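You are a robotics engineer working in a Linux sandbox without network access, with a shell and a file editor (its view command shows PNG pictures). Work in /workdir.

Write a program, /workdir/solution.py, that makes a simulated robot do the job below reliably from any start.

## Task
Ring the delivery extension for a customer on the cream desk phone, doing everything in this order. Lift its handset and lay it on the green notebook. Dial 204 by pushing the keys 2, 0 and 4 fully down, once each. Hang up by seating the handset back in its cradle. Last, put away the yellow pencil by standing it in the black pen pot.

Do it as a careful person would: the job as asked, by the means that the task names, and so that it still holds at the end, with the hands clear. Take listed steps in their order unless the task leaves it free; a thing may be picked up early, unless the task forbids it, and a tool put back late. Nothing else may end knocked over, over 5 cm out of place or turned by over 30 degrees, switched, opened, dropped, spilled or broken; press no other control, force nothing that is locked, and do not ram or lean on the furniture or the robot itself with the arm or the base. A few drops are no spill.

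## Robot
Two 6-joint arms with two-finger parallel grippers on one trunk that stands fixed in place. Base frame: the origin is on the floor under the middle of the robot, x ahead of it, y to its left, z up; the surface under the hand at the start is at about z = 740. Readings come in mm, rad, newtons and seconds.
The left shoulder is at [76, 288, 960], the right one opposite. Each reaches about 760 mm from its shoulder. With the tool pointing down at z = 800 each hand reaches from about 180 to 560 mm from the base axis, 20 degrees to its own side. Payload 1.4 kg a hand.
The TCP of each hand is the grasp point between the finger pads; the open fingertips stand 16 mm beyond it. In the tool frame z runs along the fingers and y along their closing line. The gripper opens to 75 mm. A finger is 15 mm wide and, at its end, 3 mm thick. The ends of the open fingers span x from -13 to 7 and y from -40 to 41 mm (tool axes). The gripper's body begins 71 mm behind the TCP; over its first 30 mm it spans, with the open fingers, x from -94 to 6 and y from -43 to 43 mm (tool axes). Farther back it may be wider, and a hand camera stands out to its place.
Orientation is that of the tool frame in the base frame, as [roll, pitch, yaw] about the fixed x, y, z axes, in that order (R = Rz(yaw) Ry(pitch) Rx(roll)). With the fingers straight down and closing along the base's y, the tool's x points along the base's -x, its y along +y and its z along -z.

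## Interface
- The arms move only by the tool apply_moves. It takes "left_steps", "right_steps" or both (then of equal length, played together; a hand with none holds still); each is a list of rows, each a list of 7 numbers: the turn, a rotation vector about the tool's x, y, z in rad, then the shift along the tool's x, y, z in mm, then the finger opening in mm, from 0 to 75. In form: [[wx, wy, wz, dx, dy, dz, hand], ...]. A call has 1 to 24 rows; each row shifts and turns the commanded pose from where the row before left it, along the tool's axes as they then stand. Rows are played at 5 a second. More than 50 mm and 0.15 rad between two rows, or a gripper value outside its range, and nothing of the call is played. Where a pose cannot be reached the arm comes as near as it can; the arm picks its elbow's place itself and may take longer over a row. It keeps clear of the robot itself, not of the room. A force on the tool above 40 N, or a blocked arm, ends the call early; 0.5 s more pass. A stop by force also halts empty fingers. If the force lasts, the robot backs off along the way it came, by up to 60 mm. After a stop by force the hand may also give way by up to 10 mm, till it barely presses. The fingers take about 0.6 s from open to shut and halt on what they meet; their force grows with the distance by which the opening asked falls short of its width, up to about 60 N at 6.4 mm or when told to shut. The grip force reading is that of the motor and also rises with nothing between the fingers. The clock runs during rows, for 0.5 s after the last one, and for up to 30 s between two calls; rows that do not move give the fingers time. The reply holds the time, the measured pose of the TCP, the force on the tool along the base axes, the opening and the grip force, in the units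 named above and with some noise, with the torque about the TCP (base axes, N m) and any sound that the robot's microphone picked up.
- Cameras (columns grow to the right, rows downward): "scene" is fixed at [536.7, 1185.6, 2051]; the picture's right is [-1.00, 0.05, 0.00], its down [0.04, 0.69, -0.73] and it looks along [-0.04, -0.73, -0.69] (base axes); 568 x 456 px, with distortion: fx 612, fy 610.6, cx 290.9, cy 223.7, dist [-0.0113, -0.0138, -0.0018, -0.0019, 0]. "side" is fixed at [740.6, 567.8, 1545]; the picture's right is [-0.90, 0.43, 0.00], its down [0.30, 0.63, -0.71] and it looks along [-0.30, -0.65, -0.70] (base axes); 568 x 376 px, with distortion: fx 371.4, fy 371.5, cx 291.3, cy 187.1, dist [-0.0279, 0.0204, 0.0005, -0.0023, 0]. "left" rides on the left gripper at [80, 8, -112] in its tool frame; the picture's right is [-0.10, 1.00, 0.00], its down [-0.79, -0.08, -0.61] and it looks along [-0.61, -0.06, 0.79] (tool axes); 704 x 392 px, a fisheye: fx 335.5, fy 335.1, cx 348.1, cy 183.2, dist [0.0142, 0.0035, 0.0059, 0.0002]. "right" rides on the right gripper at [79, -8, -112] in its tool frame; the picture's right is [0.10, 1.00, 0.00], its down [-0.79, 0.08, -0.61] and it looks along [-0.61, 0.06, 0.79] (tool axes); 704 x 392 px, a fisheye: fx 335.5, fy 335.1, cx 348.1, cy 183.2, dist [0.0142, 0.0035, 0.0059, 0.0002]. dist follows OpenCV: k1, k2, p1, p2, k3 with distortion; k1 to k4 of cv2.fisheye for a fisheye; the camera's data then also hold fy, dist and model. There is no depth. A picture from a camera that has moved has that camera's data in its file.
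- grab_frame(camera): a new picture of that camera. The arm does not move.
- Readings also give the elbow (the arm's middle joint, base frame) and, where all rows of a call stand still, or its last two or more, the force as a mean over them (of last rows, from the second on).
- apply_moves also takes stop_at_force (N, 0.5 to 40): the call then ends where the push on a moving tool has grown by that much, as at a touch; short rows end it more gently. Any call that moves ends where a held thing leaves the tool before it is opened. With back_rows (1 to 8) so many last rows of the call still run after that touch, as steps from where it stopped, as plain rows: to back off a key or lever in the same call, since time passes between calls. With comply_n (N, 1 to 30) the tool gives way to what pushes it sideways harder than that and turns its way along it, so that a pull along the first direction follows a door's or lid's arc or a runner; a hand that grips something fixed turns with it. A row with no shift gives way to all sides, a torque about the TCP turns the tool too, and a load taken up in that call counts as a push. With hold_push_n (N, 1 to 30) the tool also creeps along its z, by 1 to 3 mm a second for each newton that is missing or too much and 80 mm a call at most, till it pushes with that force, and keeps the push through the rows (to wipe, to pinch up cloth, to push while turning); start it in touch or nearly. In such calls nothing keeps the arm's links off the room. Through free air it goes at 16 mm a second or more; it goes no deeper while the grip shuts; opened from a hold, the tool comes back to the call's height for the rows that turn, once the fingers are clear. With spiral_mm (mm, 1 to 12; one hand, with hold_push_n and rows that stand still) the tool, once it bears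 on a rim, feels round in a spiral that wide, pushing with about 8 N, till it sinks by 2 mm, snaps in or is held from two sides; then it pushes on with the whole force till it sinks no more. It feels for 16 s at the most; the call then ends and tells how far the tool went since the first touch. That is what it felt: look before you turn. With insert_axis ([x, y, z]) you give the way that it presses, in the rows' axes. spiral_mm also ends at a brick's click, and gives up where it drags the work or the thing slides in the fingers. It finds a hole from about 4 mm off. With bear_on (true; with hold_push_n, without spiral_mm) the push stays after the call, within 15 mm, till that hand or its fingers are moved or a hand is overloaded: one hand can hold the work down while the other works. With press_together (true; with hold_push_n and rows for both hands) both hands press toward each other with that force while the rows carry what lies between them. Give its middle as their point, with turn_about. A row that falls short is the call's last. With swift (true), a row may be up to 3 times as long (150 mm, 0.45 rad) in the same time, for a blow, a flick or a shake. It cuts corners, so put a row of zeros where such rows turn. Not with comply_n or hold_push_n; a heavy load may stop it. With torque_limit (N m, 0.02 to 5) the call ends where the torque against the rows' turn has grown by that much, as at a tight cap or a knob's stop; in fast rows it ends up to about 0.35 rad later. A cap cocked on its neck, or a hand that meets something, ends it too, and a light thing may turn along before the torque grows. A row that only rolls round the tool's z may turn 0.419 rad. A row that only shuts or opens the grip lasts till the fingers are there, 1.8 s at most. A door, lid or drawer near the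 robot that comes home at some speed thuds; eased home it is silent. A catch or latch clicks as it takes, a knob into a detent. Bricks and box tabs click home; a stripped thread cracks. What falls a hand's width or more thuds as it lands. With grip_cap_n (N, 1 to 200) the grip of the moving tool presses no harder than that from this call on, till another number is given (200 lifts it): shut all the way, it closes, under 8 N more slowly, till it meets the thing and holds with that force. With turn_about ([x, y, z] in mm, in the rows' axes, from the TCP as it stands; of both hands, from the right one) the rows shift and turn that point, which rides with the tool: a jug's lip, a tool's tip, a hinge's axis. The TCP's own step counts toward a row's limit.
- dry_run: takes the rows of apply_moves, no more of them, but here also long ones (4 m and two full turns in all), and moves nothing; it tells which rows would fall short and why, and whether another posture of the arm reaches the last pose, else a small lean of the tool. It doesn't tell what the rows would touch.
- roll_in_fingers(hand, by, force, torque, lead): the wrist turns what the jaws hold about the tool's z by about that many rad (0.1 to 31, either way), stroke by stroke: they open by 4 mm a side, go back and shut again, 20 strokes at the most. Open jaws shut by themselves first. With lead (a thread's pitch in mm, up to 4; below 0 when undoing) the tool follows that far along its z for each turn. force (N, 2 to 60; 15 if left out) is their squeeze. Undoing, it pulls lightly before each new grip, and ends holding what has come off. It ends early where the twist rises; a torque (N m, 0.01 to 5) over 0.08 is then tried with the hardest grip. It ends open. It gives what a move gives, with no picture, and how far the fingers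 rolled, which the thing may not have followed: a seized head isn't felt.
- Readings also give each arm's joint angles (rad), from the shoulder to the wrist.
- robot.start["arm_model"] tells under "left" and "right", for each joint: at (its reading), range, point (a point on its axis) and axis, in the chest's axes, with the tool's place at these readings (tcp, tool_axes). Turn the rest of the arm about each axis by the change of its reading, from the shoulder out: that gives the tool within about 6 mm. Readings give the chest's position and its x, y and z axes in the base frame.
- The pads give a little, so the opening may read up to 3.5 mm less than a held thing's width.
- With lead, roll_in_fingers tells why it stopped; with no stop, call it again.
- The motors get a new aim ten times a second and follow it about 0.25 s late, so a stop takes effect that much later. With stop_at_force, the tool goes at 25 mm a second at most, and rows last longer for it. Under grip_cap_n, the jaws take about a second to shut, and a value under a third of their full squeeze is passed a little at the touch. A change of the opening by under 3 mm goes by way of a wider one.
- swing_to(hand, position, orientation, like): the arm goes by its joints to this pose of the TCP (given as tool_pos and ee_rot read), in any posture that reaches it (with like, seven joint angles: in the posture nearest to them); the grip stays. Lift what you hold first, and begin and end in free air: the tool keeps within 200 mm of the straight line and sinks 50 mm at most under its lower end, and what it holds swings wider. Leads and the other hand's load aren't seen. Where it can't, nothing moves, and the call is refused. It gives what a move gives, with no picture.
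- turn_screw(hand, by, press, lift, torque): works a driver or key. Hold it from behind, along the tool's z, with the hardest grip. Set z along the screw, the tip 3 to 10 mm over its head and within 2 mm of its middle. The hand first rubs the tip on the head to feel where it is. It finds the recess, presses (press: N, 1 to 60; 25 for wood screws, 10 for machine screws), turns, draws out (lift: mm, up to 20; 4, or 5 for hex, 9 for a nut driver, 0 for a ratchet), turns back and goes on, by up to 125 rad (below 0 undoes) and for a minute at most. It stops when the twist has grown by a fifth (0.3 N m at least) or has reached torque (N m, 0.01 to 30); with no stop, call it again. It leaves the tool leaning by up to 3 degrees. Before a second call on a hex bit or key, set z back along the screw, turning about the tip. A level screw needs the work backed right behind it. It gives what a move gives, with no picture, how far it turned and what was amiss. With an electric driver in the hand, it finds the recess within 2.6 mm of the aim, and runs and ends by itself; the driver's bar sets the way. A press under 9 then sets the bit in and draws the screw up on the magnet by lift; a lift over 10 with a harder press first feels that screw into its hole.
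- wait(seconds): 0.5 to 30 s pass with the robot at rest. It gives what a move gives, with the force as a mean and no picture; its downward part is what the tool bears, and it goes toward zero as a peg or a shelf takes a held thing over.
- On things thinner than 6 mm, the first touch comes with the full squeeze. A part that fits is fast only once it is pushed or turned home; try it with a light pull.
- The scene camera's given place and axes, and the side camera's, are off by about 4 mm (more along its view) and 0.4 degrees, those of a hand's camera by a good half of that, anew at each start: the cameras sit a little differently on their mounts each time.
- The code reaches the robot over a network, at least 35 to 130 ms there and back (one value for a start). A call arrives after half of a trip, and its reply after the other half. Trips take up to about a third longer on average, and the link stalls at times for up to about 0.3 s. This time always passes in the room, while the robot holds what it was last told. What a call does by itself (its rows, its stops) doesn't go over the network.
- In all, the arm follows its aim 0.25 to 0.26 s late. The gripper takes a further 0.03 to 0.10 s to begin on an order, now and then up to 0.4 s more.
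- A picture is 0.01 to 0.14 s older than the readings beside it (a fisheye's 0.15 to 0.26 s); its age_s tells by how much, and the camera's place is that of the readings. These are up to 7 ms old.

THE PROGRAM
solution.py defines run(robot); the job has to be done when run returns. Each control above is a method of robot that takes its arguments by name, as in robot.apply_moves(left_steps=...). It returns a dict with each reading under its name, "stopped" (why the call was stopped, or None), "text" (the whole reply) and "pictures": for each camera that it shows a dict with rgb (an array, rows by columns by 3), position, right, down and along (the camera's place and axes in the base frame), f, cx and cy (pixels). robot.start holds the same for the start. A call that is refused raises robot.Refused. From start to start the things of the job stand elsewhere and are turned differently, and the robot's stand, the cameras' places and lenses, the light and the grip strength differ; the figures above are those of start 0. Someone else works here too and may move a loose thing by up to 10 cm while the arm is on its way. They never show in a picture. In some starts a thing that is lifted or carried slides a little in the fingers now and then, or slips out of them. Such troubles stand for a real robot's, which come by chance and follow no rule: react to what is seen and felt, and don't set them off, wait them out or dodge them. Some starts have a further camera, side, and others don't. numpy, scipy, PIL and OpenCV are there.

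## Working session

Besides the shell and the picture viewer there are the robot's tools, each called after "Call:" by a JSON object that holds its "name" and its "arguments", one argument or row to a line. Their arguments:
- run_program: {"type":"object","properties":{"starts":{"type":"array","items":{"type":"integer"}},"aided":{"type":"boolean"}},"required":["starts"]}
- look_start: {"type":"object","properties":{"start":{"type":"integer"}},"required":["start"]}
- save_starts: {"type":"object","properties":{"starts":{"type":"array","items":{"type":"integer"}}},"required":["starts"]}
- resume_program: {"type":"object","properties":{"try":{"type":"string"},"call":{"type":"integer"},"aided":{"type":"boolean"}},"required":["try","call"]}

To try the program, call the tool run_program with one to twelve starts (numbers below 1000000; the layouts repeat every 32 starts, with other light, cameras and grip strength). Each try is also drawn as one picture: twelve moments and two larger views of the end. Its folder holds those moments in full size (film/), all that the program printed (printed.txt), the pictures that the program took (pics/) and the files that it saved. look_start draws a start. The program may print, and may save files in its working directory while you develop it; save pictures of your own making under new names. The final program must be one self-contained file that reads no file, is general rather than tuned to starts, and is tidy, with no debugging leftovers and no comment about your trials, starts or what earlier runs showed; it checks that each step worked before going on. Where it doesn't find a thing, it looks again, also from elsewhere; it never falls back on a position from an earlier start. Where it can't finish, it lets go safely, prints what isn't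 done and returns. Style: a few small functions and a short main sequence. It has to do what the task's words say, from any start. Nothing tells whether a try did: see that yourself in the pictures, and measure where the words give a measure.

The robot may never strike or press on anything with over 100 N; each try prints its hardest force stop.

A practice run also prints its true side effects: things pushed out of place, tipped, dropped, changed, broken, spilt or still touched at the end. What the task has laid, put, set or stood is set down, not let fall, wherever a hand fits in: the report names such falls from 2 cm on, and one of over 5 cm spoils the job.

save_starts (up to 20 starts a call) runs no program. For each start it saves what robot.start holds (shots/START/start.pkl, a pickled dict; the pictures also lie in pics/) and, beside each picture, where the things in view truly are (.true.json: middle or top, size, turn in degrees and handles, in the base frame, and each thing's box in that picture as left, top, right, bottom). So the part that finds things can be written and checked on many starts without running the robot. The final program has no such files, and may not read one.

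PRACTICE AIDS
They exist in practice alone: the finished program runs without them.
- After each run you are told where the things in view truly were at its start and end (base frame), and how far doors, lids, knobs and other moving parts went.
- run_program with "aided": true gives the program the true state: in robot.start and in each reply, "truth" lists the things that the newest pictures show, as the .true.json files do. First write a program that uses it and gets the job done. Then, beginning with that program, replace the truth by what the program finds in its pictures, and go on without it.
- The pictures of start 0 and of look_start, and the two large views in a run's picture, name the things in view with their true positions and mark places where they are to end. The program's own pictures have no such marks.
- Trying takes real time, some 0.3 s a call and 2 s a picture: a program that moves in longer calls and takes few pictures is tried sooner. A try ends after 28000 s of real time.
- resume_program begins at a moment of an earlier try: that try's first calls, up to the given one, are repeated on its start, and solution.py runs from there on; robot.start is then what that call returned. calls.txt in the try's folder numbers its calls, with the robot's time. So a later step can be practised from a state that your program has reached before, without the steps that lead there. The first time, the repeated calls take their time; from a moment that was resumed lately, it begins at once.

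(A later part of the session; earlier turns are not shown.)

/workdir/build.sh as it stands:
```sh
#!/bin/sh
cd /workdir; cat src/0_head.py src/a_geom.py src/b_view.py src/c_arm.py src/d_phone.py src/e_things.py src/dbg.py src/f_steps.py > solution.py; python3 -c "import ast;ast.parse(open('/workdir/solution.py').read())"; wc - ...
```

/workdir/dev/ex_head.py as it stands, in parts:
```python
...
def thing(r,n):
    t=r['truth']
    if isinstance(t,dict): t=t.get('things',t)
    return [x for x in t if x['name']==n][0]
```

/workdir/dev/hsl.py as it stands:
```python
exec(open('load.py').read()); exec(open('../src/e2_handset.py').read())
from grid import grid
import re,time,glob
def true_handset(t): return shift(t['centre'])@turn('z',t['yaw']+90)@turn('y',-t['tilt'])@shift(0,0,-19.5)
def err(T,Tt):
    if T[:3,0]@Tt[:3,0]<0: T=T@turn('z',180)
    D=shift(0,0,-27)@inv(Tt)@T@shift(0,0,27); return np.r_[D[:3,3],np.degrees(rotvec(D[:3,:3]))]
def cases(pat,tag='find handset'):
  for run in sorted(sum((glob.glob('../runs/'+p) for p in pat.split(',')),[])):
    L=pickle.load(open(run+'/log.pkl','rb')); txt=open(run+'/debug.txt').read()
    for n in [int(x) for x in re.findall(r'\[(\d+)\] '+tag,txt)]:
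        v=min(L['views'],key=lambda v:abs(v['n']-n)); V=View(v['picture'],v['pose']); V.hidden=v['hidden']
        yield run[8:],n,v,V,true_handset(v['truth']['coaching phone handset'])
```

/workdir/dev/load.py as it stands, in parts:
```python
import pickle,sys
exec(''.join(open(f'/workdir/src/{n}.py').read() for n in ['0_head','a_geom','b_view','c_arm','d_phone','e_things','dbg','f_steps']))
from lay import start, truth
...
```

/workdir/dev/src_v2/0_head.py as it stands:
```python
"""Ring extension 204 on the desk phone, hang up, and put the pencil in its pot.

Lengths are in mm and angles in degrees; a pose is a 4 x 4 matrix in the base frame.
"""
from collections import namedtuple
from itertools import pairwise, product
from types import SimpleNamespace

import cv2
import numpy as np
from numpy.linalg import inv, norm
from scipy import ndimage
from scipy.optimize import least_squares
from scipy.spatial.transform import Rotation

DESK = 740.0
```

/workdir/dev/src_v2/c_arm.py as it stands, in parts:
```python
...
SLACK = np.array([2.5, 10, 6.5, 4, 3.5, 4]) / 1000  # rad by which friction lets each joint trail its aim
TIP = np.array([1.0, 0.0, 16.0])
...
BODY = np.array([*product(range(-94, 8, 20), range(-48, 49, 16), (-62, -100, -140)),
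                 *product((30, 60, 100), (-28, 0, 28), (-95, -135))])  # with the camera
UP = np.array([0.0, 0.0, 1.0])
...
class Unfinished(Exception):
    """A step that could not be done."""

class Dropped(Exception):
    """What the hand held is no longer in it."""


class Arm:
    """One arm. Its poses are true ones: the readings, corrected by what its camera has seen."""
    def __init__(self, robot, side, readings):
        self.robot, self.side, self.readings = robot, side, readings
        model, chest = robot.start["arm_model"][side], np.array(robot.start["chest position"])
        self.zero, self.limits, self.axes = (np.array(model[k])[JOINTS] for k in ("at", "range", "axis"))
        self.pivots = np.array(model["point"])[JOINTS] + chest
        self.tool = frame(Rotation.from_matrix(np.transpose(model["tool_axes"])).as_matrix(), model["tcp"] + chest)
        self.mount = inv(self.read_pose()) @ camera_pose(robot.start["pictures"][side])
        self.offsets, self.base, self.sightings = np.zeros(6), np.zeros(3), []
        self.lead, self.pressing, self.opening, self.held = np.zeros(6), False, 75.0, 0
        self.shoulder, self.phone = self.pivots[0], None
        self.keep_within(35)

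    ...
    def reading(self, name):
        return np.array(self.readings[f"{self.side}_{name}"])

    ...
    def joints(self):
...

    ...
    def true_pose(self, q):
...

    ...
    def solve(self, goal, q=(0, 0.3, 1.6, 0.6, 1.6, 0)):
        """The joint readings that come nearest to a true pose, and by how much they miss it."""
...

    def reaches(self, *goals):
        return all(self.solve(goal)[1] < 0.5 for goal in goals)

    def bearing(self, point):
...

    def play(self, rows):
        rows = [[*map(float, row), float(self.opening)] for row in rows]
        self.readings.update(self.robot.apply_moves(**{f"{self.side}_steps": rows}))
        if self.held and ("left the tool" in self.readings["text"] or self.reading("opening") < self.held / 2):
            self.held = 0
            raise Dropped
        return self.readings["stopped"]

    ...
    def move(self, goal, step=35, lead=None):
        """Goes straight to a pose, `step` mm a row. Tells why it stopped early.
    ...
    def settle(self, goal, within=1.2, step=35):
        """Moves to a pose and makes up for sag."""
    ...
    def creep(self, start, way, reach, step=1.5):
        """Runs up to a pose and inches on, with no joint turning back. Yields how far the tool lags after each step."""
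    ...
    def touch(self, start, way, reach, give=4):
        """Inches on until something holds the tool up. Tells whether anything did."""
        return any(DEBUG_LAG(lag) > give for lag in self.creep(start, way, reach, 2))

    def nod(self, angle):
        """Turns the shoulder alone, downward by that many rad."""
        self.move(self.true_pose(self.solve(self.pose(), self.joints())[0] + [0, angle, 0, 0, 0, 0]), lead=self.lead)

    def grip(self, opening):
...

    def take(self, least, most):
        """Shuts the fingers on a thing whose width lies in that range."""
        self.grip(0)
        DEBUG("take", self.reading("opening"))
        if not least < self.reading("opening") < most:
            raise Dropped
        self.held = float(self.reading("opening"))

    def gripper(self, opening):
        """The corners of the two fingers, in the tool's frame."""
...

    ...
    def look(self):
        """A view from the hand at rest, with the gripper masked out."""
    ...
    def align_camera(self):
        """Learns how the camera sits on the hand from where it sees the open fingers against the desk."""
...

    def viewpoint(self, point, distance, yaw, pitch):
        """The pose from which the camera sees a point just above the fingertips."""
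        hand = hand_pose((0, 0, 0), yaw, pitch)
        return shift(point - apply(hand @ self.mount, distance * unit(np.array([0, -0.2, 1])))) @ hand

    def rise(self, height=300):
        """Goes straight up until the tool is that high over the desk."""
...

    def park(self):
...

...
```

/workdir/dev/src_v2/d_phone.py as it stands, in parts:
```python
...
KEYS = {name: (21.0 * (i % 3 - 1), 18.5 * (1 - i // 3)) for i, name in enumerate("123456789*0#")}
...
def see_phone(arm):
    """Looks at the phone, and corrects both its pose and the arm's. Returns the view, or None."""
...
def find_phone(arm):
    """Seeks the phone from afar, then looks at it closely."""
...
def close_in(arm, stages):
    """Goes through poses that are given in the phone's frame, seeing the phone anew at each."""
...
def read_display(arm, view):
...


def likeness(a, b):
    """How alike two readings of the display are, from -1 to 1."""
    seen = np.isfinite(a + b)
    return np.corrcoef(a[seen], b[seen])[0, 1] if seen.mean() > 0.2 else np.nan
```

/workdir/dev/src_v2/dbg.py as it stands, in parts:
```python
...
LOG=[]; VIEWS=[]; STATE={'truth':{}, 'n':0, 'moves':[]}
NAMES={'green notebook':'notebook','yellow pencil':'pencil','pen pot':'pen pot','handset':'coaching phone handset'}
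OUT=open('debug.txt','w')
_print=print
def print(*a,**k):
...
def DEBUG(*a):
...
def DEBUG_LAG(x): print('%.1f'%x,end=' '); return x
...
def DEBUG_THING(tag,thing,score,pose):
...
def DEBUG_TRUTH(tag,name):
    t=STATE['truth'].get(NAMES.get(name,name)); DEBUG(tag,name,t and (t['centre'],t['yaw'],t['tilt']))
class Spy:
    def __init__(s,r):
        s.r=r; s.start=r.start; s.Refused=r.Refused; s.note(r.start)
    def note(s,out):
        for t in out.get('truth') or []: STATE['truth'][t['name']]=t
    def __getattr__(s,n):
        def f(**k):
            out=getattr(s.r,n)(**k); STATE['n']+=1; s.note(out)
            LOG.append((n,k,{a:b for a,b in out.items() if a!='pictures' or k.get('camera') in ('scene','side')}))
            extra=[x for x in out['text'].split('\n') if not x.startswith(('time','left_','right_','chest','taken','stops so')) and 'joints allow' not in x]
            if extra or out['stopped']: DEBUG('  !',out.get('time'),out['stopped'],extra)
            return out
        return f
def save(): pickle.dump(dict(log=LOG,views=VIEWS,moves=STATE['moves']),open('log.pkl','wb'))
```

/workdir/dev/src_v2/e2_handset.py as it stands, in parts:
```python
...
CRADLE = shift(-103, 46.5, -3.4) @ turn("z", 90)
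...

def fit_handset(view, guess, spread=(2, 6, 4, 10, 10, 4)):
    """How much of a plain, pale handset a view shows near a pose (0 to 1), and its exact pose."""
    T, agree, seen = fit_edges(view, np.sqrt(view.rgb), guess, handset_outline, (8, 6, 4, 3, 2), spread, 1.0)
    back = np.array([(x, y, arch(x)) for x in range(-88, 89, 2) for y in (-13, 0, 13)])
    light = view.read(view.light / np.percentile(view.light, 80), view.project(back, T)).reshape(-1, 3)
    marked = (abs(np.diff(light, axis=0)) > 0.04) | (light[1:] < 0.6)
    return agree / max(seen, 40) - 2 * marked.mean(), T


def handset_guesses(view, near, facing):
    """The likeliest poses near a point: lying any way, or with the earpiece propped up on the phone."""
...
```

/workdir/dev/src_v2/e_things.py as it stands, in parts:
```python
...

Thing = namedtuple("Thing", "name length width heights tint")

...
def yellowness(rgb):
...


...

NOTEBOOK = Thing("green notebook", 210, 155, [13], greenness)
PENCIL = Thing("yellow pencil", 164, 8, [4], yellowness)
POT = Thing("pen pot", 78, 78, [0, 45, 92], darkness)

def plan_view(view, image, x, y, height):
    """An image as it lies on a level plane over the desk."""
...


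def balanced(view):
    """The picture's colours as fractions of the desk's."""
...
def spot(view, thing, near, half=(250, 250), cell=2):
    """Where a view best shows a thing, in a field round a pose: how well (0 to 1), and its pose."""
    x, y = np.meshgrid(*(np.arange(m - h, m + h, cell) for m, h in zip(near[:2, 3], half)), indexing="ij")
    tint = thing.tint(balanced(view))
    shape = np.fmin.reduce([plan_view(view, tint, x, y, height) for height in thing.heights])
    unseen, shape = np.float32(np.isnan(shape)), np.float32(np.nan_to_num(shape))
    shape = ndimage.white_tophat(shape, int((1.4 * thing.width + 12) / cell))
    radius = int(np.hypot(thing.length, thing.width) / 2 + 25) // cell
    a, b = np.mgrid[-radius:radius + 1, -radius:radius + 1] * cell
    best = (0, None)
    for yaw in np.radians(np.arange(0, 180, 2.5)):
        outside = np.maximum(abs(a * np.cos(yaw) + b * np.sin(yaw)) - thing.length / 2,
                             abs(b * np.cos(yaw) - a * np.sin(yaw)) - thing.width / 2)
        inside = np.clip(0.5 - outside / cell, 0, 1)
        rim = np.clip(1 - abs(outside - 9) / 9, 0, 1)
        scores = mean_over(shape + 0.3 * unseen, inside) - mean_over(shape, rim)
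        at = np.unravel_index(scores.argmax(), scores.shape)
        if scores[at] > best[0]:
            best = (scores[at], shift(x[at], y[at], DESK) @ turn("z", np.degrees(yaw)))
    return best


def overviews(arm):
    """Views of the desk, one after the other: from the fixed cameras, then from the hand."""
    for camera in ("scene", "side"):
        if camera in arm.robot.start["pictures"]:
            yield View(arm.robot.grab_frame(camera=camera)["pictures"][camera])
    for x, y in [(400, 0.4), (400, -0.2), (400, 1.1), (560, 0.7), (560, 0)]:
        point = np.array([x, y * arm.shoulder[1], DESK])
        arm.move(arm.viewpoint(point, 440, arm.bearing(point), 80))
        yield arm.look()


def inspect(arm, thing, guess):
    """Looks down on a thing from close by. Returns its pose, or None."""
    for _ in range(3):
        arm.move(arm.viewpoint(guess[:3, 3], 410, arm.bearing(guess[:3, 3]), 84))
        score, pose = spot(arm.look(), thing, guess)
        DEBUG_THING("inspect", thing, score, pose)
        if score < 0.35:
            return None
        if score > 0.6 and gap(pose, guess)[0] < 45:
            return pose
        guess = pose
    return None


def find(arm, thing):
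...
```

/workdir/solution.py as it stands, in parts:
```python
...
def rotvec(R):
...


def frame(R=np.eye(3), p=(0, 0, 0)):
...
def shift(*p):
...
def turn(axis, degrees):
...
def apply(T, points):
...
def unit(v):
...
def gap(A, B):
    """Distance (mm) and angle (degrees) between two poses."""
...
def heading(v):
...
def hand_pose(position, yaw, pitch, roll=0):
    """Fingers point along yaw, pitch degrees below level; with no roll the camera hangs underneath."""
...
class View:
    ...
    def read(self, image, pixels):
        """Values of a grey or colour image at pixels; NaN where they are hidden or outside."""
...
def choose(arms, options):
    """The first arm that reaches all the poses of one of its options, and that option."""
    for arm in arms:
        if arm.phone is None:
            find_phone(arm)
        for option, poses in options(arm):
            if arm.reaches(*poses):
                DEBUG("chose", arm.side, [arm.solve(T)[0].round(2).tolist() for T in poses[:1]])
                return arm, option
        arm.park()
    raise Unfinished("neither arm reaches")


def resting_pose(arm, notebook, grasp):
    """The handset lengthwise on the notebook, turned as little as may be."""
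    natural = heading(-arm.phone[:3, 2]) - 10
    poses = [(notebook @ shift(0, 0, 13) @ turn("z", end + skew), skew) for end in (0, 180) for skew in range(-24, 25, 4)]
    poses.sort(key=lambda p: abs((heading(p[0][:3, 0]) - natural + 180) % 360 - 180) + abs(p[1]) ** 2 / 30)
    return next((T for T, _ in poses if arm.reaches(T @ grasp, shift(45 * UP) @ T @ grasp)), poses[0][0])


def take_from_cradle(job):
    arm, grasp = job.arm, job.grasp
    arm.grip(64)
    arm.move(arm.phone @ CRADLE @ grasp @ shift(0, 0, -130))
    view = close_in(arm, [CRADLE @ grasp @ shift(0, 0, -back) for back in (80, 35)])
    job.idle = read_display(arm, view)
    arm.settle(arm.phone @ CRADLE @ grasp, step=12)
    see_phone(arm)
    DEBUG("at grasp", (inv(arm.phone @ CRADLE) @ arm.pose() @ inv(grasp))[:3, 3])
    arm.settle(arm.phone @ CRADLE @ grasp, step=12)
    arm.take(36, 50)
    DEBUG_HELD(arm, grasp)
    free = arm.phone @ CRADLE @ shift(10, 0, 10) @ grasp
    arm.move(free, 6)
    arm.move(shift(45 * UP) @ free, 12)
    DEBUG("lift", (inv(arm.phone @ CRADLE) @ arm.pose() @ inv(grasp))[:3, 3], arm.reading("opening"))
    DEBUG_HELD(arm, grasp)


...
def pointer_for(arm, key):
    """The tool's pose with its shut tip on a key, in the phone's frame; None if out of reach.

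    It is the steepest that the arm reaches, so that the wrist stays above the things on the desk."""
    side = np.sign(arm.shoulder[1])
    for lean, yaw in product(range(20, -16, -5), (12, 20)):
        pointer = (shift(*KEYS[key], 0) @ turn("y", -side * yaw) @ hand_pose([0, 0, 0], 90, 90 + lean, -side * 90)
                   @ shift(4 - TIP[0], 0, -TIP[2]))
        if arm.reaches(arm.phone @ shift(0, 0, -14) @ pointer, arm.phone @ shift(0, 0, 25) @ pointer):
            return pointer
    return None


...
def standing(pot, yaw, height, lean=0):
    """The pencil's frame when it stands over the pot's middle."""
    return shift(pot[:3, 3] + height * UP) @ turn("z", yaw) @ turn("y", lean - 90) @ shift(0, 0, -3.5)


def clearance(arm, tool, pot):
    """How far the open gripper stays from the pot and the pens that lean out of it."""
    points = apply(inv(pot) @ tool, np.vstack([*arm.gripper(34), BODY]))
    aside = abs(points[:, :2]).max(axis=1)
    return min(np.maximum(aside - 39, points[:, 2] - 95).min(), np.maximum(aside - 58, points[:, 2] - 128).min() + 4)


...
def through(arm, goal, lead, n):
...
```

```bash
cd /workdir && python3 - <<'E'
import re
def sub(p,a,b):
    s=open(p).read(); assert s.count(a)==1,(p,a,s.count(a)); open(p,'w').write(s.replace(a,b))
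p='src/0_head.py'
sub(p,'from collections import namedtuple\n','from collections import namedtuple\nfrom contextlib import suppress\n')
p='src/c_arm.py'
sub(p,'''class Dropped(Exception):
    """What the hand held is no longer in it."""''','''class Lost(Exception):
    """A thing has left the hand, or the place where it was seen."""''')
s=open(p).read().replace('raise Dropped','raise Lost'); open(p,'w').write(s)
sub(p,'''self.lead, self.pressing, self.opening, self.held = np.zeros(6), False, 75.0, 0
        self.shoulder, self.phone = self.pivots[0], None''','''self.lead, self.pressing, self.opening, self.held = np.zeros(6), False, 75.0, 0
        self.shoulder, self.phone, self.taken_at = self.pivots[0], None, None''')
sub(p,'''    def reaches(self, *goals):
        return all(self.solve(goal)[1] < 0.5 for goal in goals)''','''    def reaches(self, *goals, within=0.5):
        return all(self.solve(goal)[1] < within for goal in goals)''')
sub(p,'''        """Inches on until something holds the tool up. Tells whether anything did."""
        return any(DEBUG_LAG(lag) > give for lag in self.creep(start, way, reach, 2))

    def nod(self, angle):
        """Turns the shoulder alone, downward by that many rad."""
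        self.move(self.true_pose(self.solve(self.pose(), self.joints())[0] + [0, angle, 0, 0, 0, 0]), lead=self.lead)
''','''        """Inches on until something holds the tool up."""
        for lag in self.creep(start, way, reach, 2):
            DEBUG_LAG(lag)
            if lag > give:
                break

    def withdraw(self, goal):
        """Leaves what it presses at one stroke, with all joints turning back together."""
        way = self.solve(goal, self.joints())[0] - self.solve(self.pose(), self.joints())[0]
        self.move(goal, lead=np.sign(way) * (abs(way) > 0.004) * SLACK * [1, 2.2, 1.5, 1, 1, 1])
''')
sub(p,'''        self.held = float(self.reading("opening"))
''','''        self.held, self.taken_at = float(self.reading("opening")), self.pose()

    def put_back(self):
        """Sets down what the hand still holds where it was taken, and lifts the hand clear."""
        if self.held:
            self.rise(200)
            self.move(shift(70 * UP) @ self.taken_at, 20)
            self.touch(shift(20 * UP) @ self.taken_at, -UP, 40)
            self.grip(self.held + 25)
        self.move(self.pose() @ shift(0, 0, -60), 20)
        self.rise(240)
''')
sub(p,'''    def viewpoint(self, point, distance, yaw, pitch):
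        """The pose from which the camera sees a point just above the fingertips."""
        hand = hand_pose((0, 0, 0), yaw, pitch)
        return shift(point - apply(hand @ self.mount, distance * unit(np.array([0, -0.2, 1])))) @ hand
''','''    def look_down(self, point, distance=410, aside=0):
        """A view from above that shows a point just over the fingertips."""
        hand = hand_pose((0, 0, 0), self.bearing(point) + aside, 84)
        self.move(shift(point - apply(hand @ self.mount, distance * unit(np.array([0, -0.2, 1])))) @ hand)
        return self.look()
''')
p='src/e_things.py'
sub(p,'"name length width heights tint")','"name length width heights tint least_score")')
sub(p,'[13], greenness)','[13], greenness, 0.4)')
sub(p,'[4], yellowness)','[4], yellowness, 0.55)')
sub(p,'[0, 45, 92], darkness)','[0, 45, 92], darkness, 0.55)')
sub(p,'''        point = np.array([x, y * arm.shoulder[1], DESK])
        arm.move(arm.viewpoint(point, 440, arm.bearing(point), 80))
        yield arm.look()
''','''        yield arm.look_down(np.array([x, y * arm.shoulder[1], DESK]), 440)
''')
sub(p,'''        arm.move(arm.viewpoint(guess[:3, 3], 410, arm.bearing(guess[:3, 3]), 84))
        score, pose = spot(arm.look(), thing, guess)
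''','''        score, pose = spot(arm.look_down(guess[:3, 3]), thing, guess)
''')
sub(p,'if score > 0.6 and gap','if score > thing.least_score and gap')
p='src/d_phone.py'
sub(p,'''def likeness(a, b):''','''def digits_shown(display):
    """How many digits the phone has taken; 4 if it shows a longer notice than the answer to a call.

    The display scales its line to fit, so the letters' height tells how long the line is."""
    rows = np.nanmean(display**2, axis=1)
    weights = np.nan_to_num((rows - np.nanmin(rows)) / (np.nanmax(rows) - np.nanmin(rows)) - 0.1).clip(0)
    height = np.sqrt(12 * np.cov(np.arange(len(rows)), aweights=weights, ddof=0))
    DEBUG("text height", height)
    return np.sum(height < np.array([31, 23.5, 17.5, 12.1]))


def likeness(a, b):''')
p='src/e2_handset.py'
sub(p,'spread=(2, 6, 4, 10, 10, 4)','spread=(1, 3, 4, 8, 8, 3)')
open(p,'a').write('''

def search_handset(arm, near):
    """The handset's likeliest pose in views from three sides, taken round a point and then farther afield."""
    facing = heading(-arm.phone[:3, 2])
    for offset in [(-40, 0, 0), (-180, 0, 0), (-60, 160, 0), (-60, -160, 0)]:
        point = apply(shift(*near[:2], DESK + 20) @ turn("z", facing), offset)
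        views = [arm.look_down(point, aside=aside) for aside in (-28, 0, 28)]
        trials = []
        for guess in [T for view in views for T in handset_guesses(view, point, facing)]:
            best, second, _ = sorted((fit_handset(view, guess) for view in views), key=lambda fit: -fit[0])
            trials.append(((best[0] + second[0]) / 2, best[1]))
        score, T = max(trials, key=lambda trial: trial[0])
        DEBUG_HANDSET("search", score, T)
        if score > 0.55:
            return T if np.cos(np.radians(heading(T[:3, 0]) - facing + 15)) > 0 else T @ turn("z", 180)
    raise Unfinished("the handset was not found")
''')
sub('src/dbg.py','class Spy:','''def true_handset(t): return shift(t['centre'])@turn('z',t['yaw']+90)@turn('y',-t['tilt'])@shift(0,0,-19.5)
def DEBUG_HANDSET(tag,score,T):
    t=STATE['truth'].get('coaching phone handset'); e=None
    if t:
        Tt=true_handset(t); D=shift(0,0,-27)@inv(Tt)@T@shift(0,0,27); e=np.r_[D[:3,3],np.degrees(rotvec(D[:3,:3]))]
    DEBUG(tag,'handset',score,T[:3,3],round(heading(T[:3,0])),round(np.degrees(np.arcsin(T[2,0]))),'err',e)
def DEBUG_HELD(arm, grasp, name="handset"):
    if not STATE['truth']: return
    arm.look()
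    if name=="handset": return DEBUG_HANDSET('held',float(arm.reading('opening')),arm.pose() @ inv(grasp))
    T = arm.pose() @ inv(grasp) @ shift(91, 0, 3.5)
    DEBUG_TRUTH(f"held {arm.reading('opening')} est {T[:3, 3]} {heading(T[:3, 0]):.0f} {np.degrees(np.arcsin(T[2, 0])):.0f}", name)
def DEBUG_RUN(f):
    def g(robot):
        try: f(Spy(robot))
        except Exception:
            import traceback; print(traceback.format_exc()); _print(traceback.format_exc())
        finally: save()
    return g
class Spy:''')
E
cat > src/f_steps.py <<'E'


# ---------------------------------------------------------------- moving the handset
# A grasp is the tool's pose in the handset's frame.

GRASPS = [hand_pose([along, 0, 27], 0, pitch) for pitch, along in [(75, 0), (65, 0), (65, -15), (60, -15), (60, -27)]]
ODD_GRASPS = [shift(along, 0, 27 + abs(lean) / 5) @ turn("x", lean) @ hand_pose([0, 0, 0], 0, pitch)
              for lean in (0, 12, -12, 24, -24, 35, -35)
              for pitch, along in [(75, 0), (90, 0), (60, -15), (105, 15), (60, -35), (120, 35)]]


def choose(arms, options):
    """The first arm that reaches all the poses of one of its options, and that option."""
    for arm in arms:
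        if arm.phone is None:
            find_phone(arm)
        for option, poses in options(arm):
            if arm.reaches(*poses):
                DEBUG("chose", arm.side, [arm.solve(T)[0].round(2).tolist() for T in poses[:1]])
                return arm, option
        arm.park()
    raise Unfinished("neither arm reaches")


def in_cradle(job):
    """Looks closely at the cradle. Tells whether the handset is in it, and notes whether it is fully seated."""
    arm = job.arm
    view = close_in(arm, [CRADLE @ job.grasp @ shift(0, 0, -80)])
    seat = arm.phone @ CRADLE
    score, seen = fit_handset(view, seat, (0.01, 0.01, 1, 8, 4, 0.01))
    job.seated = score > 0.5 and abs((inv(seat) @ seen)[0, 3] - 1) < 2.5
    job.display, rough = read_display(arm, view), fit_handset(view, seat, (2, 3, 3, 8, 6, 4))
    DEBUG("seated?", job.seated, score, (inv(seat) @ seen)[:3, 3], "rough", rough[0], (inv(seat) @ rough[1])[:3, 3])
    DEBUG_HANDSET("seat", score, seat)
    arm.move(seat @ job.grasp @ shift(0, 0, -130))
    return job.seated or rough[0] > 0.5


def on_notebook(job):
    """Looks down on where the handset should lie. Tells whether it does, with both ends on the notebook."""
    view = job.arm.look_down(job.handset[:3, 3])
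    green, notebook = spot(view, NOTEBOOK, job.notebook)
    flat = shift(*job.handset[:2, 3], DESK + NOTEBOOK.heights[0]) @ turn("z", heading(job.handset[:3, 0]))
    score, seen = fit_handset(view, flat, (1, 1, 4, 8, 8, 0.3))
    DEBUG_THING("under", NOTEBOOK, green, notebook)
    DEBUG_HANDSET("on notebook?", score, seen)
    if green < NOTEBOOK.least_score - 0.05 or score < 0.55:
        return False
    if np.any(np.array(gap(seen, job.handset)) > [13, 5]):
        job.handset = seen
    ends = apply(inv(notebook) @ seen, [(-80, 0, 0), (80, 0, 0)])
    return np.all(abs(ends[:, :2]) < np.array([NOTEBOOK.length, NOTEBOOK.width]) / 2 - 5)


def locate_handset(job):
    """Looks where the handset was last, and then all round. Notes its pose and what it lies on."""
    arm, job.seated = job.arm, False
    arm.grip(64)
    if gap(job.handset, arm.phone @ CRADLE)[0] < 130 and in_cradle(job):
        job.place, job.handset = "cradle", arm.phone @ CRADLE
        return
    arm.rise(230)
    if not (found := on_notebook(job)):
        job.handset = search_handset(arm, job.handset[:3, 3])
        found = on_notebook(job)
    job.place = "notebook" if found and arm.reaches(job.handset @ job.grasp, within=10) else "astray"
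    DEBUG("place", job.place)


def take_from_cradle(job):
    arm, grasp = job.arm, job.grasp
    arm.move(arm.phone @ CRADLE @ grasp @ shift(0, 0, -130))
    close_in(arm, [CRADLE @ grasp @ shift(0, 0, -back) for back in (80, 35)])
    arm.settle(arm.phone @ CRADLE @ grasp, step=12)
    see_phone(arm)
    DEBUG("at grasp", (inv(arm.phone @ CRADLE) @ arm.pose() @ inv(grasp))[:3, 3])
    arm.settle(arm.phone @ CRADLE @ grasp, step=12)
    arm.take(36, 50)
    DEBUG_HELD(arm, grasp)
    free = arm.phone @ CRADLE @ shift(10, 0, 10) @ grasp
    arm.move(free, 6)
    arm.move(shift(45 * UP) @ free, 12)
    DEBUG_HELD(arm, grasp)


def take_from_desk(job):
    arm = job.arm
    if job.place == "astray":
        job.held_by = next((grasp for grasp in ODD_GRASPS if arm.reaches(job.handset @ grasp)), None)
        DEBUG("odd grasp", job.held_by is not None and job.held_by[:3, 2:].T.round(2).tolist())
        if job.held_by is None:
            raise Unfinished("the handset lies out of reach")
    arm.grip(72)
    for back in (150, 70):
        arm.settle(job.handset @ job.held_by @ shift(0, 0, -back), 2.5)
        score, seen = fit_handset(arm.look(), job.handset, (1, 3, 4, 2, 8, 5))
        DEBUG_HANDSET("near", score, seen)
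        if score < 0.35:
            raise Lost
        if job.place == "astray" or gap(seen, job.handset)[0] > 8:
            job.handset = seen
    arm.settle(job.handset @ job.held_by, step=15)
    arm.take(36, 54)
    DEBUG_HELD(arm, job.held_by)
    arm.move(shift(70 * UP) @ arm.pose(), 15)


def resting_pose(job):
    """The handset lengthwise on the notebook, turned as little as may be."""
    arm, natural = job.arm, heading(-job.arm.phone[:3, 2]) - 10
    top = job.notebook @ shift(0, 0, NOTEBOOK.heights[0])
    poses = [(top @ turn("z", end + skew), skew) for end in (0, 180) for skew in range(-24, 25, 4)]
    poses.sort(key=lambda p: abs((heading(p[0][:3, 0]) - natural + 180) % 360 - 180) + abs(p[1]) ** 2 / 30)
    return next((T for T, _ in poses if arm.reaches(T @ job.grasp, T @ job.held_by, shift(45 * UP) @ T @ job.held_by)), poses[0][0])


def put_on_notebook(job):
    arm, rest = job.arm, resting_pose(job) @ job.held_by
    arm.move(shift(80 * UP) @ rest, 25)
    arm.settle(shift(45 * UP) @ rest, 3, 20)
    DEBUG_HELD(arm, job.held_by)
    arm.touch(shift(25 * UP) @ rest, -UP, 48)
    DEBUG("touch", (arm.pose() - rest)[:3, 3])
    arm.move(arm.pose())
    DEBUG_HELD(arm, job.held_by)
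    arm.grip(70)


def put_in_cradle(job):
    """Lowers the handset onto the cradle a little too far up, and slides it down to its stop."""
    arm, grasp = job.arm, job.grasp
    arm.move(arm.phone @ CRADLE @ shift(18, 0, 80) @ grasp, 25)
    close_in(arm, [CRADLE @ shift(14, 0, 50) @ grasp])
    for along, aside in [(14, 0), (22, 3), (22, -3), (14, 0)]:
        close_in(arm, [CRADLE @ shift(along, aside, 24) @ grasp])
        seat = arm.phone @ CRADLE
        arm.settle(seat @ shift(along, aside, 24) @ grasp)
        DEBUG_HELD(arm, grasp)
        arm.touch(seat @ shift(along, aside, 17) @ grasp, -seat[:3, 2], 32)
        DEBUG("touch", (inv(seat) @ arm.pose() @ inv(grasp))[:3, 3])
        DEBUG_HELD(arm, grasp)
        if (inv(seat) @ arm.pose() @ inv(grasp))[2, 3] < 5:
            break
    start = shift(1.5 * seat[:3, 2]) @ arm.pose()
    arm.move(start)
    arm.touch(shift(-4 * seat[:3, 0]) @ start, -seat[:3, 0], along + 4)
    DEBUG("slide", (inv(seat) @ arm.pose() @ inv(grasp))[:3, 3])
    arm.move(arm.pose())
    DEBUG_HELD(arm, grasp)
    arm.grip(64)


def carry_handset(job, put):
    """Takes the handset from where it lies and puts it down, and then sees what has become of it."""
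    arm, job.held_by, job.last_place = job.arm, job.grasp, job.handset
    with suppress(Lost):
        take_from_cradle(job) if job.place == "cradle" else take_from_desk(job)
        put(job)
    job.handset = arm.pose() @ inv(job.held_by)
    DEBUG("let go at", job.handset[:3, 3])
    arm.grip(64)
    arm.move(arm.pose() @ shift(0, 0, -60), 15)
    locate_handset(job)


def lay_handset(job):
    for _ in range(5):
        if job.place == "notebook":
            return
        job.notebook = find(job.arm, NOTEBOOK)
        job.arm.grip(64)
        carry_handset(job, put_on_notebook)
    raise Unfinished("the handset would not stay on the notebook")


def hang_up(job):
    call = job.display
    locate_handset(job)
    for _ in range(4):
        lay_handset(job)
        carry_handset(job, put_in_cradle)
        DEBUG("display", likeness(call, job.display))
        if job.seated and not likeness(call, job.display) > 0.8:
            return
    raise Unfinished("the handset would not sit in its cradle")


# ---------------------------------------------------------------- dialling

NUMBER = "204"


def pointer_for(arm, key):
    """The tool's pose with its shut tip on a key, in the phone's frame; None if out of reach.

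    It is the steepest that the arm reaches, so that the wrist stays above the things on the desk."""
    side = np.sign(arm.shoulder[1])
    for lean, yaw in product(range(20, -16, -5), (12, 20)):
        pointer = (shift(*KEYS[key], 0) @ turn("y", -side * yaw) @ hand_pose([0, 0, 0], 90, 90 + lean, -side * 90)
                   @ shift(4 - TIP[0], 0, -TIP[2]))
        if arm.reaches(arm.phone @ shift(0, 0, -14) @ pointer, arm.phone @ shift(0, 0, 25) @ pointer):
            return pointer
    return None


def keypad_options(arm):
    pointers = [pointer_for(arm, key) for key in NUMBER]
    return [(pointers, [])] if all(pointer is not None for pointer in pointers) else []


def press_key(arm, pointer):
    """Pushes a key until it clicks and on to its stop, and lets go of it at once, so that it cannot bounce."""
    arm.move(arm.phone @ shift(0, 0, 13) @ pointer)
    since_click = 0
    for lag in arm.creep(arm.phone @ shift(0, 0, 7) @ pointer, -arm.phone[:3, 2], 28, 1.3):
        since_click += since_click > 0 or "click" in arm.readings["text"]
        if since_click > 3 or lag > 10:
            break
    DEBUG(" push", since_click, lag, (inv(arm.phone) @ arm.pose() - pointer)[:3, 3])
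    arm.withdraw(shift(arm.phone[:3, :3] @ [0, 12, 25]) @ arm.pose())
    arm.move(arm.phone @ shift(0, 15, 35) @ pointer)


def dial(job):
    """Dials the number, and reads the display before and after each key. Tells whether the call went through."""
    job.arm.park()
    arm, pointers = choose(job.arms[::-1], keypad_options)
    arm.grip(0)
    arm.move(arm.phone @ shift(0, 30, 100) @ pointers[0])
    close_in(arm, [shift(0, 10, 55) @ pointers[0]])
    digits = 0
    for presses in range(3 * len(NUMBER)):
        pointer = pointers[digits]
        if digits_shown(read_display(arm, close_in(arm, [shift(0, 0, 20) @ pointer]))) != digits:
            break
        press_key(arm, pointer)
        job.display = read_display(arm, close_in(arm, [shift(0, 0, 20) @ pointer]))
        digits += digits_shown(job.display) == digits + 1
        if digits == len(NUMBER):
            break
    arm.move(arm.phone @ shift(0, 30, 100) @ pointer)
    arm.park()
    return digits == len(NUMBER)


# ---------------------------------------------------------------- the pencil
# It is taken near one end; `pinch` is the tool's pose in a frame at the other end, with x along the pencil.

PINCHES = [shift(147, 0, 0) @ hand_pose([0, 0, 0], yaw, pitch) @ shift(-corner, 0, -16)
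           for yaw, pitch, corner in [(0, 112, -5), (0, 105, -5), (0, 98, -5), (0, 90, -5), (180, 57, 7)]]


def standing(pot, yaw, height, lean=0):
    """The pencil's frame when it stands over the pot's middle."""
    return shift(pot[:3, 3] + height * UP) @ turn("z", yaw) @ turn("y", lean - 90) @ shift(0, 0, -3.5)


def clearance(arm, tool, pot):
    """How far the open gripper stays from the pot and the pens that lean out of it."""
    points = apply(inv(pot) @ tool, np.vstack([*arm.gripper(34), BODY]))
    aside = abs(points[:, :2]).max(axis=1)
    return min(np.maximum(aside - 39, points[:, 2] - 95).min(), np.maximum(aside - 58, points[:, 2] - 128).min() + 4)


def pot_yaw(arm, pot, pinch):
    """The direction from which the arm can stand the pencil in the pot, or None."""
    for yaw in arm.bearing(pot[:3, 3]) + np.array([0, 30, -30, 60, -60, 90, -90, 120, -120]):
        if arm.reaches(*(standing(pot, yaw, height, lean) @ pinch for height, lean in [(-5, 0), (0, 12), (140, 0)])):
            return yaw
    return None


def pencil_options(arm, pencil, pot):
    for room, pinch, end in product((12, 3), PINCHES, (0, 180)):
        grasp = turn("z", end) @ shift(-91, 0, 0) @ pinch
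        if clearance(arm, pencil @ grasp, pot) > room and pot_yaw(arm, pot, pinch) is not None:
            yield (grasp, pinch), [pencil @ grasp, pencil @ shift(0, 0, 35) @ grasp]


def take_pencil(arm, pencil, grasp):
    arm.grip(34)
    arm.move(pencil @ shift(0, 0, 200) @ grasp)
    for height in (130, 45):
        arm.settle(pencil @ shift(0, 0, height) @ grasp, 2.5)
        score, seen = spot(arm.look(), PENCIL, pencil)
        DEBUG_THING("near", PENCIL, score, seen)
        if score < 0.45 or gap(seen, pencil)[0] > 35 or abs(seen[:3, 0] @ pencil[:3, 0]) < 0.95:
            raise Lost
        pencil = seen if seen[:3, 0] @ pencil[:3, 0] > 0 else seen @ turn("z", 180)
    arm.settle(pencil @ shift(0, 0, 24) @ grasp, 1.5, 15)
    arm.touch(pencil @ shift(0, 0, 16) @ grasp, -UP, 40)
    DEBUG("touch", (inv(pencil) @ arm.pose() @ inv(grasp))[:3, 3])
    arm.move(arm.pose())
    arm.take(2.5, 11)
    arm.move(shift(35 * UP) @ arm.pose(), 12)


def put_in_pot(arm, pot, pinch):
    """Stands the pencil on the pot's floor, and leans it toward a wall before letting go. Returns the pot's pose."""
    DEBUG_HELD(arm, pinch, "pencil")
    arm.rise(160)
    tool = arm.pose()
    arm.move(shift(pot[:3, 3] + 230 * UP - apply(tool @ inv(pinch), [100, 0, 0])) @ tool)
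    score, seen = spot(arm.look(), POT, pot)
    DEBUG_THING("over", POT, score, seen)
    DEBUG_HELD(arm, pinch, "pencil")
    pot = seen if score > 0.45 and gap(seen, pot)[0] < 30 else find(arm, POT)
    if (yaw := pot_yaw(arm, pot, pinch)) is None:
        raise Lost
    arm.settle(standing(pot, yaw, 150) @ pinch, 3, 25)
    arm.settle(standing(pot, yaw, 110) @ pinch, 2, 15)
    DEBUG_HELD(arm, pinch, "pencil")
    arm.settle(standing(pot, yaw, 45) @ pinch, 2, 10)
    arm.touch(standing(pot, yaw, 22) @ pinch, -UP, 36)
    DEBUG("touch", (arm.pose() @ inv(pinch))[:3, 3])
    upright = shift(UP) @ arm.pose()
    foot = shift((upright @ inv(pinch))[:3, 3]) @ frame(pot[:3, :3])
    leans = [foot @ turn(axis, angle) @ inv(foot) @ upright for axis in "xy" for angle in (19, -19)]
    leans.sort(key=lambda T: -T[:3, 3] @ upright[:3, 2])
    arm.settle(next((T for T in leans if arm.reaches(T)), upright), 3, 10)
    DEBUG_HELD(arm, pinch, "pencil")
    arm.grip(34)
    arm.move(shift(50 * UP) @ arm.pose() @ shift(0, 0, -70), 15)


def pencil_in_pot(arm, pot):
    """Looks into the pot's mouth for the pencil's yellow."""
    arm.grip(75)
    view = arm.look_down(pot[:3, 3] + POT.heights[-1] * UP, 330)
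    score, pot = spot(view, POT, pot)
    x, y, _ = np.moveaxis(apply(pot, np.mgrid[-32:33, -32:33, 0:1].T[0]), -1, 0)
    yellow = np.nan_to_num(plan_view(view, yellowness(balanced(view)), x, y, POT.heights[-1])).mean()
    DEBUG("in pot?", score, yellow)
    DEBUG_TRUTH("stowed", "pencil")
    return score > POT.least_score and yellow > 0.03


def stow_pencil(job):
    job.arm.park()
    arms = sorted(job.arms[::-1], key=lambda arm: arm.phone is None)
    for _ in range(5):
        pot, pencil = find(arms[0], POT), find(arms[0], PENCIL)
        arm, (grasp, pinch) = choose(arms, lambda arm: pencil_options(arm, pencil, pot))
        DEBUG("pinch", pinch[:3, 2], "clear", clearance(arm, pencil @ grasp, pot))
        with suppress(Lost):
            take_pencil(arm, pencil, grasp)
            put_in_pot(arm, pot, pinch)
        with suppress(Lost):
            arm.put_back()
        if pencil_in_pot(arm, pot):
            return
        arm.park()
    raise Unfinished("the pencil would not go into the pot")


# ---------------------------------------------------------------- the job

def get_ready(job):
    for arm in job.arms[::-1]:
        arm.park()
    for arm in job.arms:
        arm.align_camera()
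        arm.park()
    job.arm, job.grasp = choose(job.arms, lambda arm: [(g, [arm.phone @ CRADLE @ shift(0, 0, -4) @ g]) for g in GRASPS])
    job.place, job.handset = "cradle", job.arm.phone @ CRADLE


def ring(job):
    """Dials; after a wrong digit it hangs up and begins again."""
    for _ in range(2):
        if dial(job):
            return
        hang_up(job)
        lay_handset(job)
    if not dial(job):
        hang_up(job)
        raise Unfinished("the call did not go through")


STEPS = [("get ready", get_ready), ("lay the handset on the notebook", lay_handset), (f"dial {NUMBER}", ring),
         ("hang up", hang_up), ("stand the pencil in the pot", stow_pencil)]


@DEBUG_RUN
def run(robot):
    readings = dict(robot.start)
    job = SimpleNamespace(arms=[Arm(robot, side, readings) for side in ("left", "right")], display=None)
    for i, (_, step) in enumerate(STEPS):
        try:
            DEBUG("=====", step.__name__)
            step(job)
        except (Unfinished, robot.Refused) as reason:
            print(f"Not done: {', '.join(name for name, _ in STEPS[i:])} ({reason}).")
            break
    for arm in job.arms:
        with suppress(Lost, robot.Refused):
            if arm.held:
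                arm.put_back()
            arm.park()
E
sed -i 's#src/e_things.py src/dbg.py#src/e_things.py src/e2_handset.py src/dbg.py#' build.sh; sed -i "s/'e_things','dbg'/'e_things','e2_handset','dbg'/" dev/load.py; sed -i "s/; exec(open('..\/src\/e2_handset.py').read())//" dev/hsl.py; ./build.sh; python3 -m pyflakes solution.py 2>&1 | head
```

```text
1196 solution.py
python3.13: No module named pyflakes
```

```bash
cd /workdir && cat > dev/ed.py <<'E'
def sub(p,a,b):
    p='/workdir/src/'+p+'.py'
    s=open(p).read(); assert s.count(a)==1,(p,a,s.count(a)); open(p,'w').write(s.replace(a,b))
def between(p,a,b,new):
    p='/workdir/src/'+p+'.py'
    s=open(p).read(); i=s.index(a); j=s.index(b,i) if b else len(s); open(p,'w').write(s[:i]+new+s[j:])
E
python3 - <<'E'
import sys; sys.path.insert(0,'dev')
from ed import *
between('f_steps','def dial(job):','# ---------------------------------------------------------------- the pencil','''def key_in(job, arm, pointer, digits):
    """Presses a key if the display shows so many digits. Tells whether it then shows one more."""
    for presses in range(4):
        job.display = read_display(arm, close_in(arm, [shift(0, 0, 20) @ pointer]))
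        shown = digits_shown(job.display)
        if shown != digits or presses == 3:
            return presses > 0 and shown == digits + 1
        press_key(arm, pointer)


def dial(job):
    """Dials the number. Tells whether the call went through."""
    job.arm.park()
    arm, pointers = choose(job.arms[::-1], keypad_options)
    arm.grip(0)
    arm.move(arm.phone @ shift(0, 30, 100) @ pointers[0])
    close_in(arm, [shift(0, 10, 55) @ pointers[0]])
    answered = all(key_in(job, arm, pointer, digits) for digits, pointer in enumerate(pointers))
    arm.move(arm.phone @ shift(0, 30, 100) @ pointers[-1])
    arm.park()
    return answered


''')
sub('f_steps','''    if green < NOTEBOOK.least_score - 0.05 or score < 0.55:
        return False
    if np.any(np.array(gap(seen, job.handset)) > [13, 5]):
        job.handset = seen
    ends = apply(inv(notebook) @ seen, [(-80, 0, 0), (80, 0, 0)])
    return np.all(abs(ends[:, :2]) < np.array([NOTEBOOK.length, NOTEBOOK.width]) / 2 - 5)
''','''    ends = abs(apply(inv(notebook) @ seen, [(-85, 0, 0), (85, 0, 0)])).max(axis=0)
    if green < 0.35 or score < 0.55 or ends[0] > NOTEBOOK.length / 2 or ends[1] > NOTEBOOK.width / 2 - 10:
        return False
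    if np.any(np.array(gap(seen, job.handset)) > [13, 5]):
        job.handset = seen
    return True
''')
sub('f_steps','search_handset(arm, job.handset[:3, 3])','search_handset(arm, job.handset)')
sub('f_steps','arm, job.held_by, job.last_place = job.arm, job.grasp, job.handset','arm, job.held_by = job.arm, job.grasp')
sub('f_steps','''    DEBUG_HELD(arm, job.held_by)
    arm.grip(70)
''','''    DEBUG_HELD(arm, job.held_by)
''')
sub('f_steps','''    DEBUG_HELD(arm, grasp)
    arm.grip(64)
''','''    DEBUG_HELD(arm, grasp)
''')
sub('f_steps','''    job.handset = arm.pose() @ inv(job.held_by)
    DEBUG("let go at", job.handset[:3, 3])
    arm.grip(64)
''','''    arm.grip(64)
    job.handset = arm.pose() @ inv(job.held_by)
    DEBUG("let go at", job.handset[:3, 3])
''')
sub('e2_handset','def search_handset(arm, near):','def search_handset(arm, last):')
sub('e2_handset','taken round a point and then','taken where it was last and then')
sub('e2_handset','shift(*near[:2], DESK + 20)','shift(*last[:2, 3], DESK + 20)')
sub('e2_handset','''T if np.cos(np.radians(heading(T[:3, 0]) - facing + 15)) > 0 else''','''T if T[:3, 0] @ (last @ turn("z", -15))[:3, 0] > 0 else''')
sub('e_things','best = (0, None)','best = (0, near)')
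sub('c_arm','''        self.grip(0)
        DEBUG("take", self.reading("opening"))
        if not least < self.reading("opening") < most:
            raise Lost''','''        opening = self.opening
        self.grip(0)
        DEBUG("take", self.reading("opening"))
        if not least < self.reading("opening") < most:
            self.grip(opening)
            raise Lost''')
E
cat > build.sh <<'E'
#!/bin/sh
# build.sh [final | extra.py]
cd /workdir
if [ "$1" = final ]; then
  cat src/0_head.py src/a_geom.py src/b_view.py src/c_arm.py src/d_phone.py src/e_things.py src/e2_handset.py src/f_steps.py | grep -v '^ *@\?DEBUG' > solution.py
else
  cat src/0_head.py src/a_geom.py src/b_view.py src/c_arm.py src/d_phone.py src/e_things.py src/e2_handset.py src/dbg.py src/f_steps.py $1 > solution.py
fi
python3 -c "import ast;ast.parse(open('/workdir/solution.py').read())"; wc -l solution.py
E
./build.sh
```

```text
1197 solution.py
```

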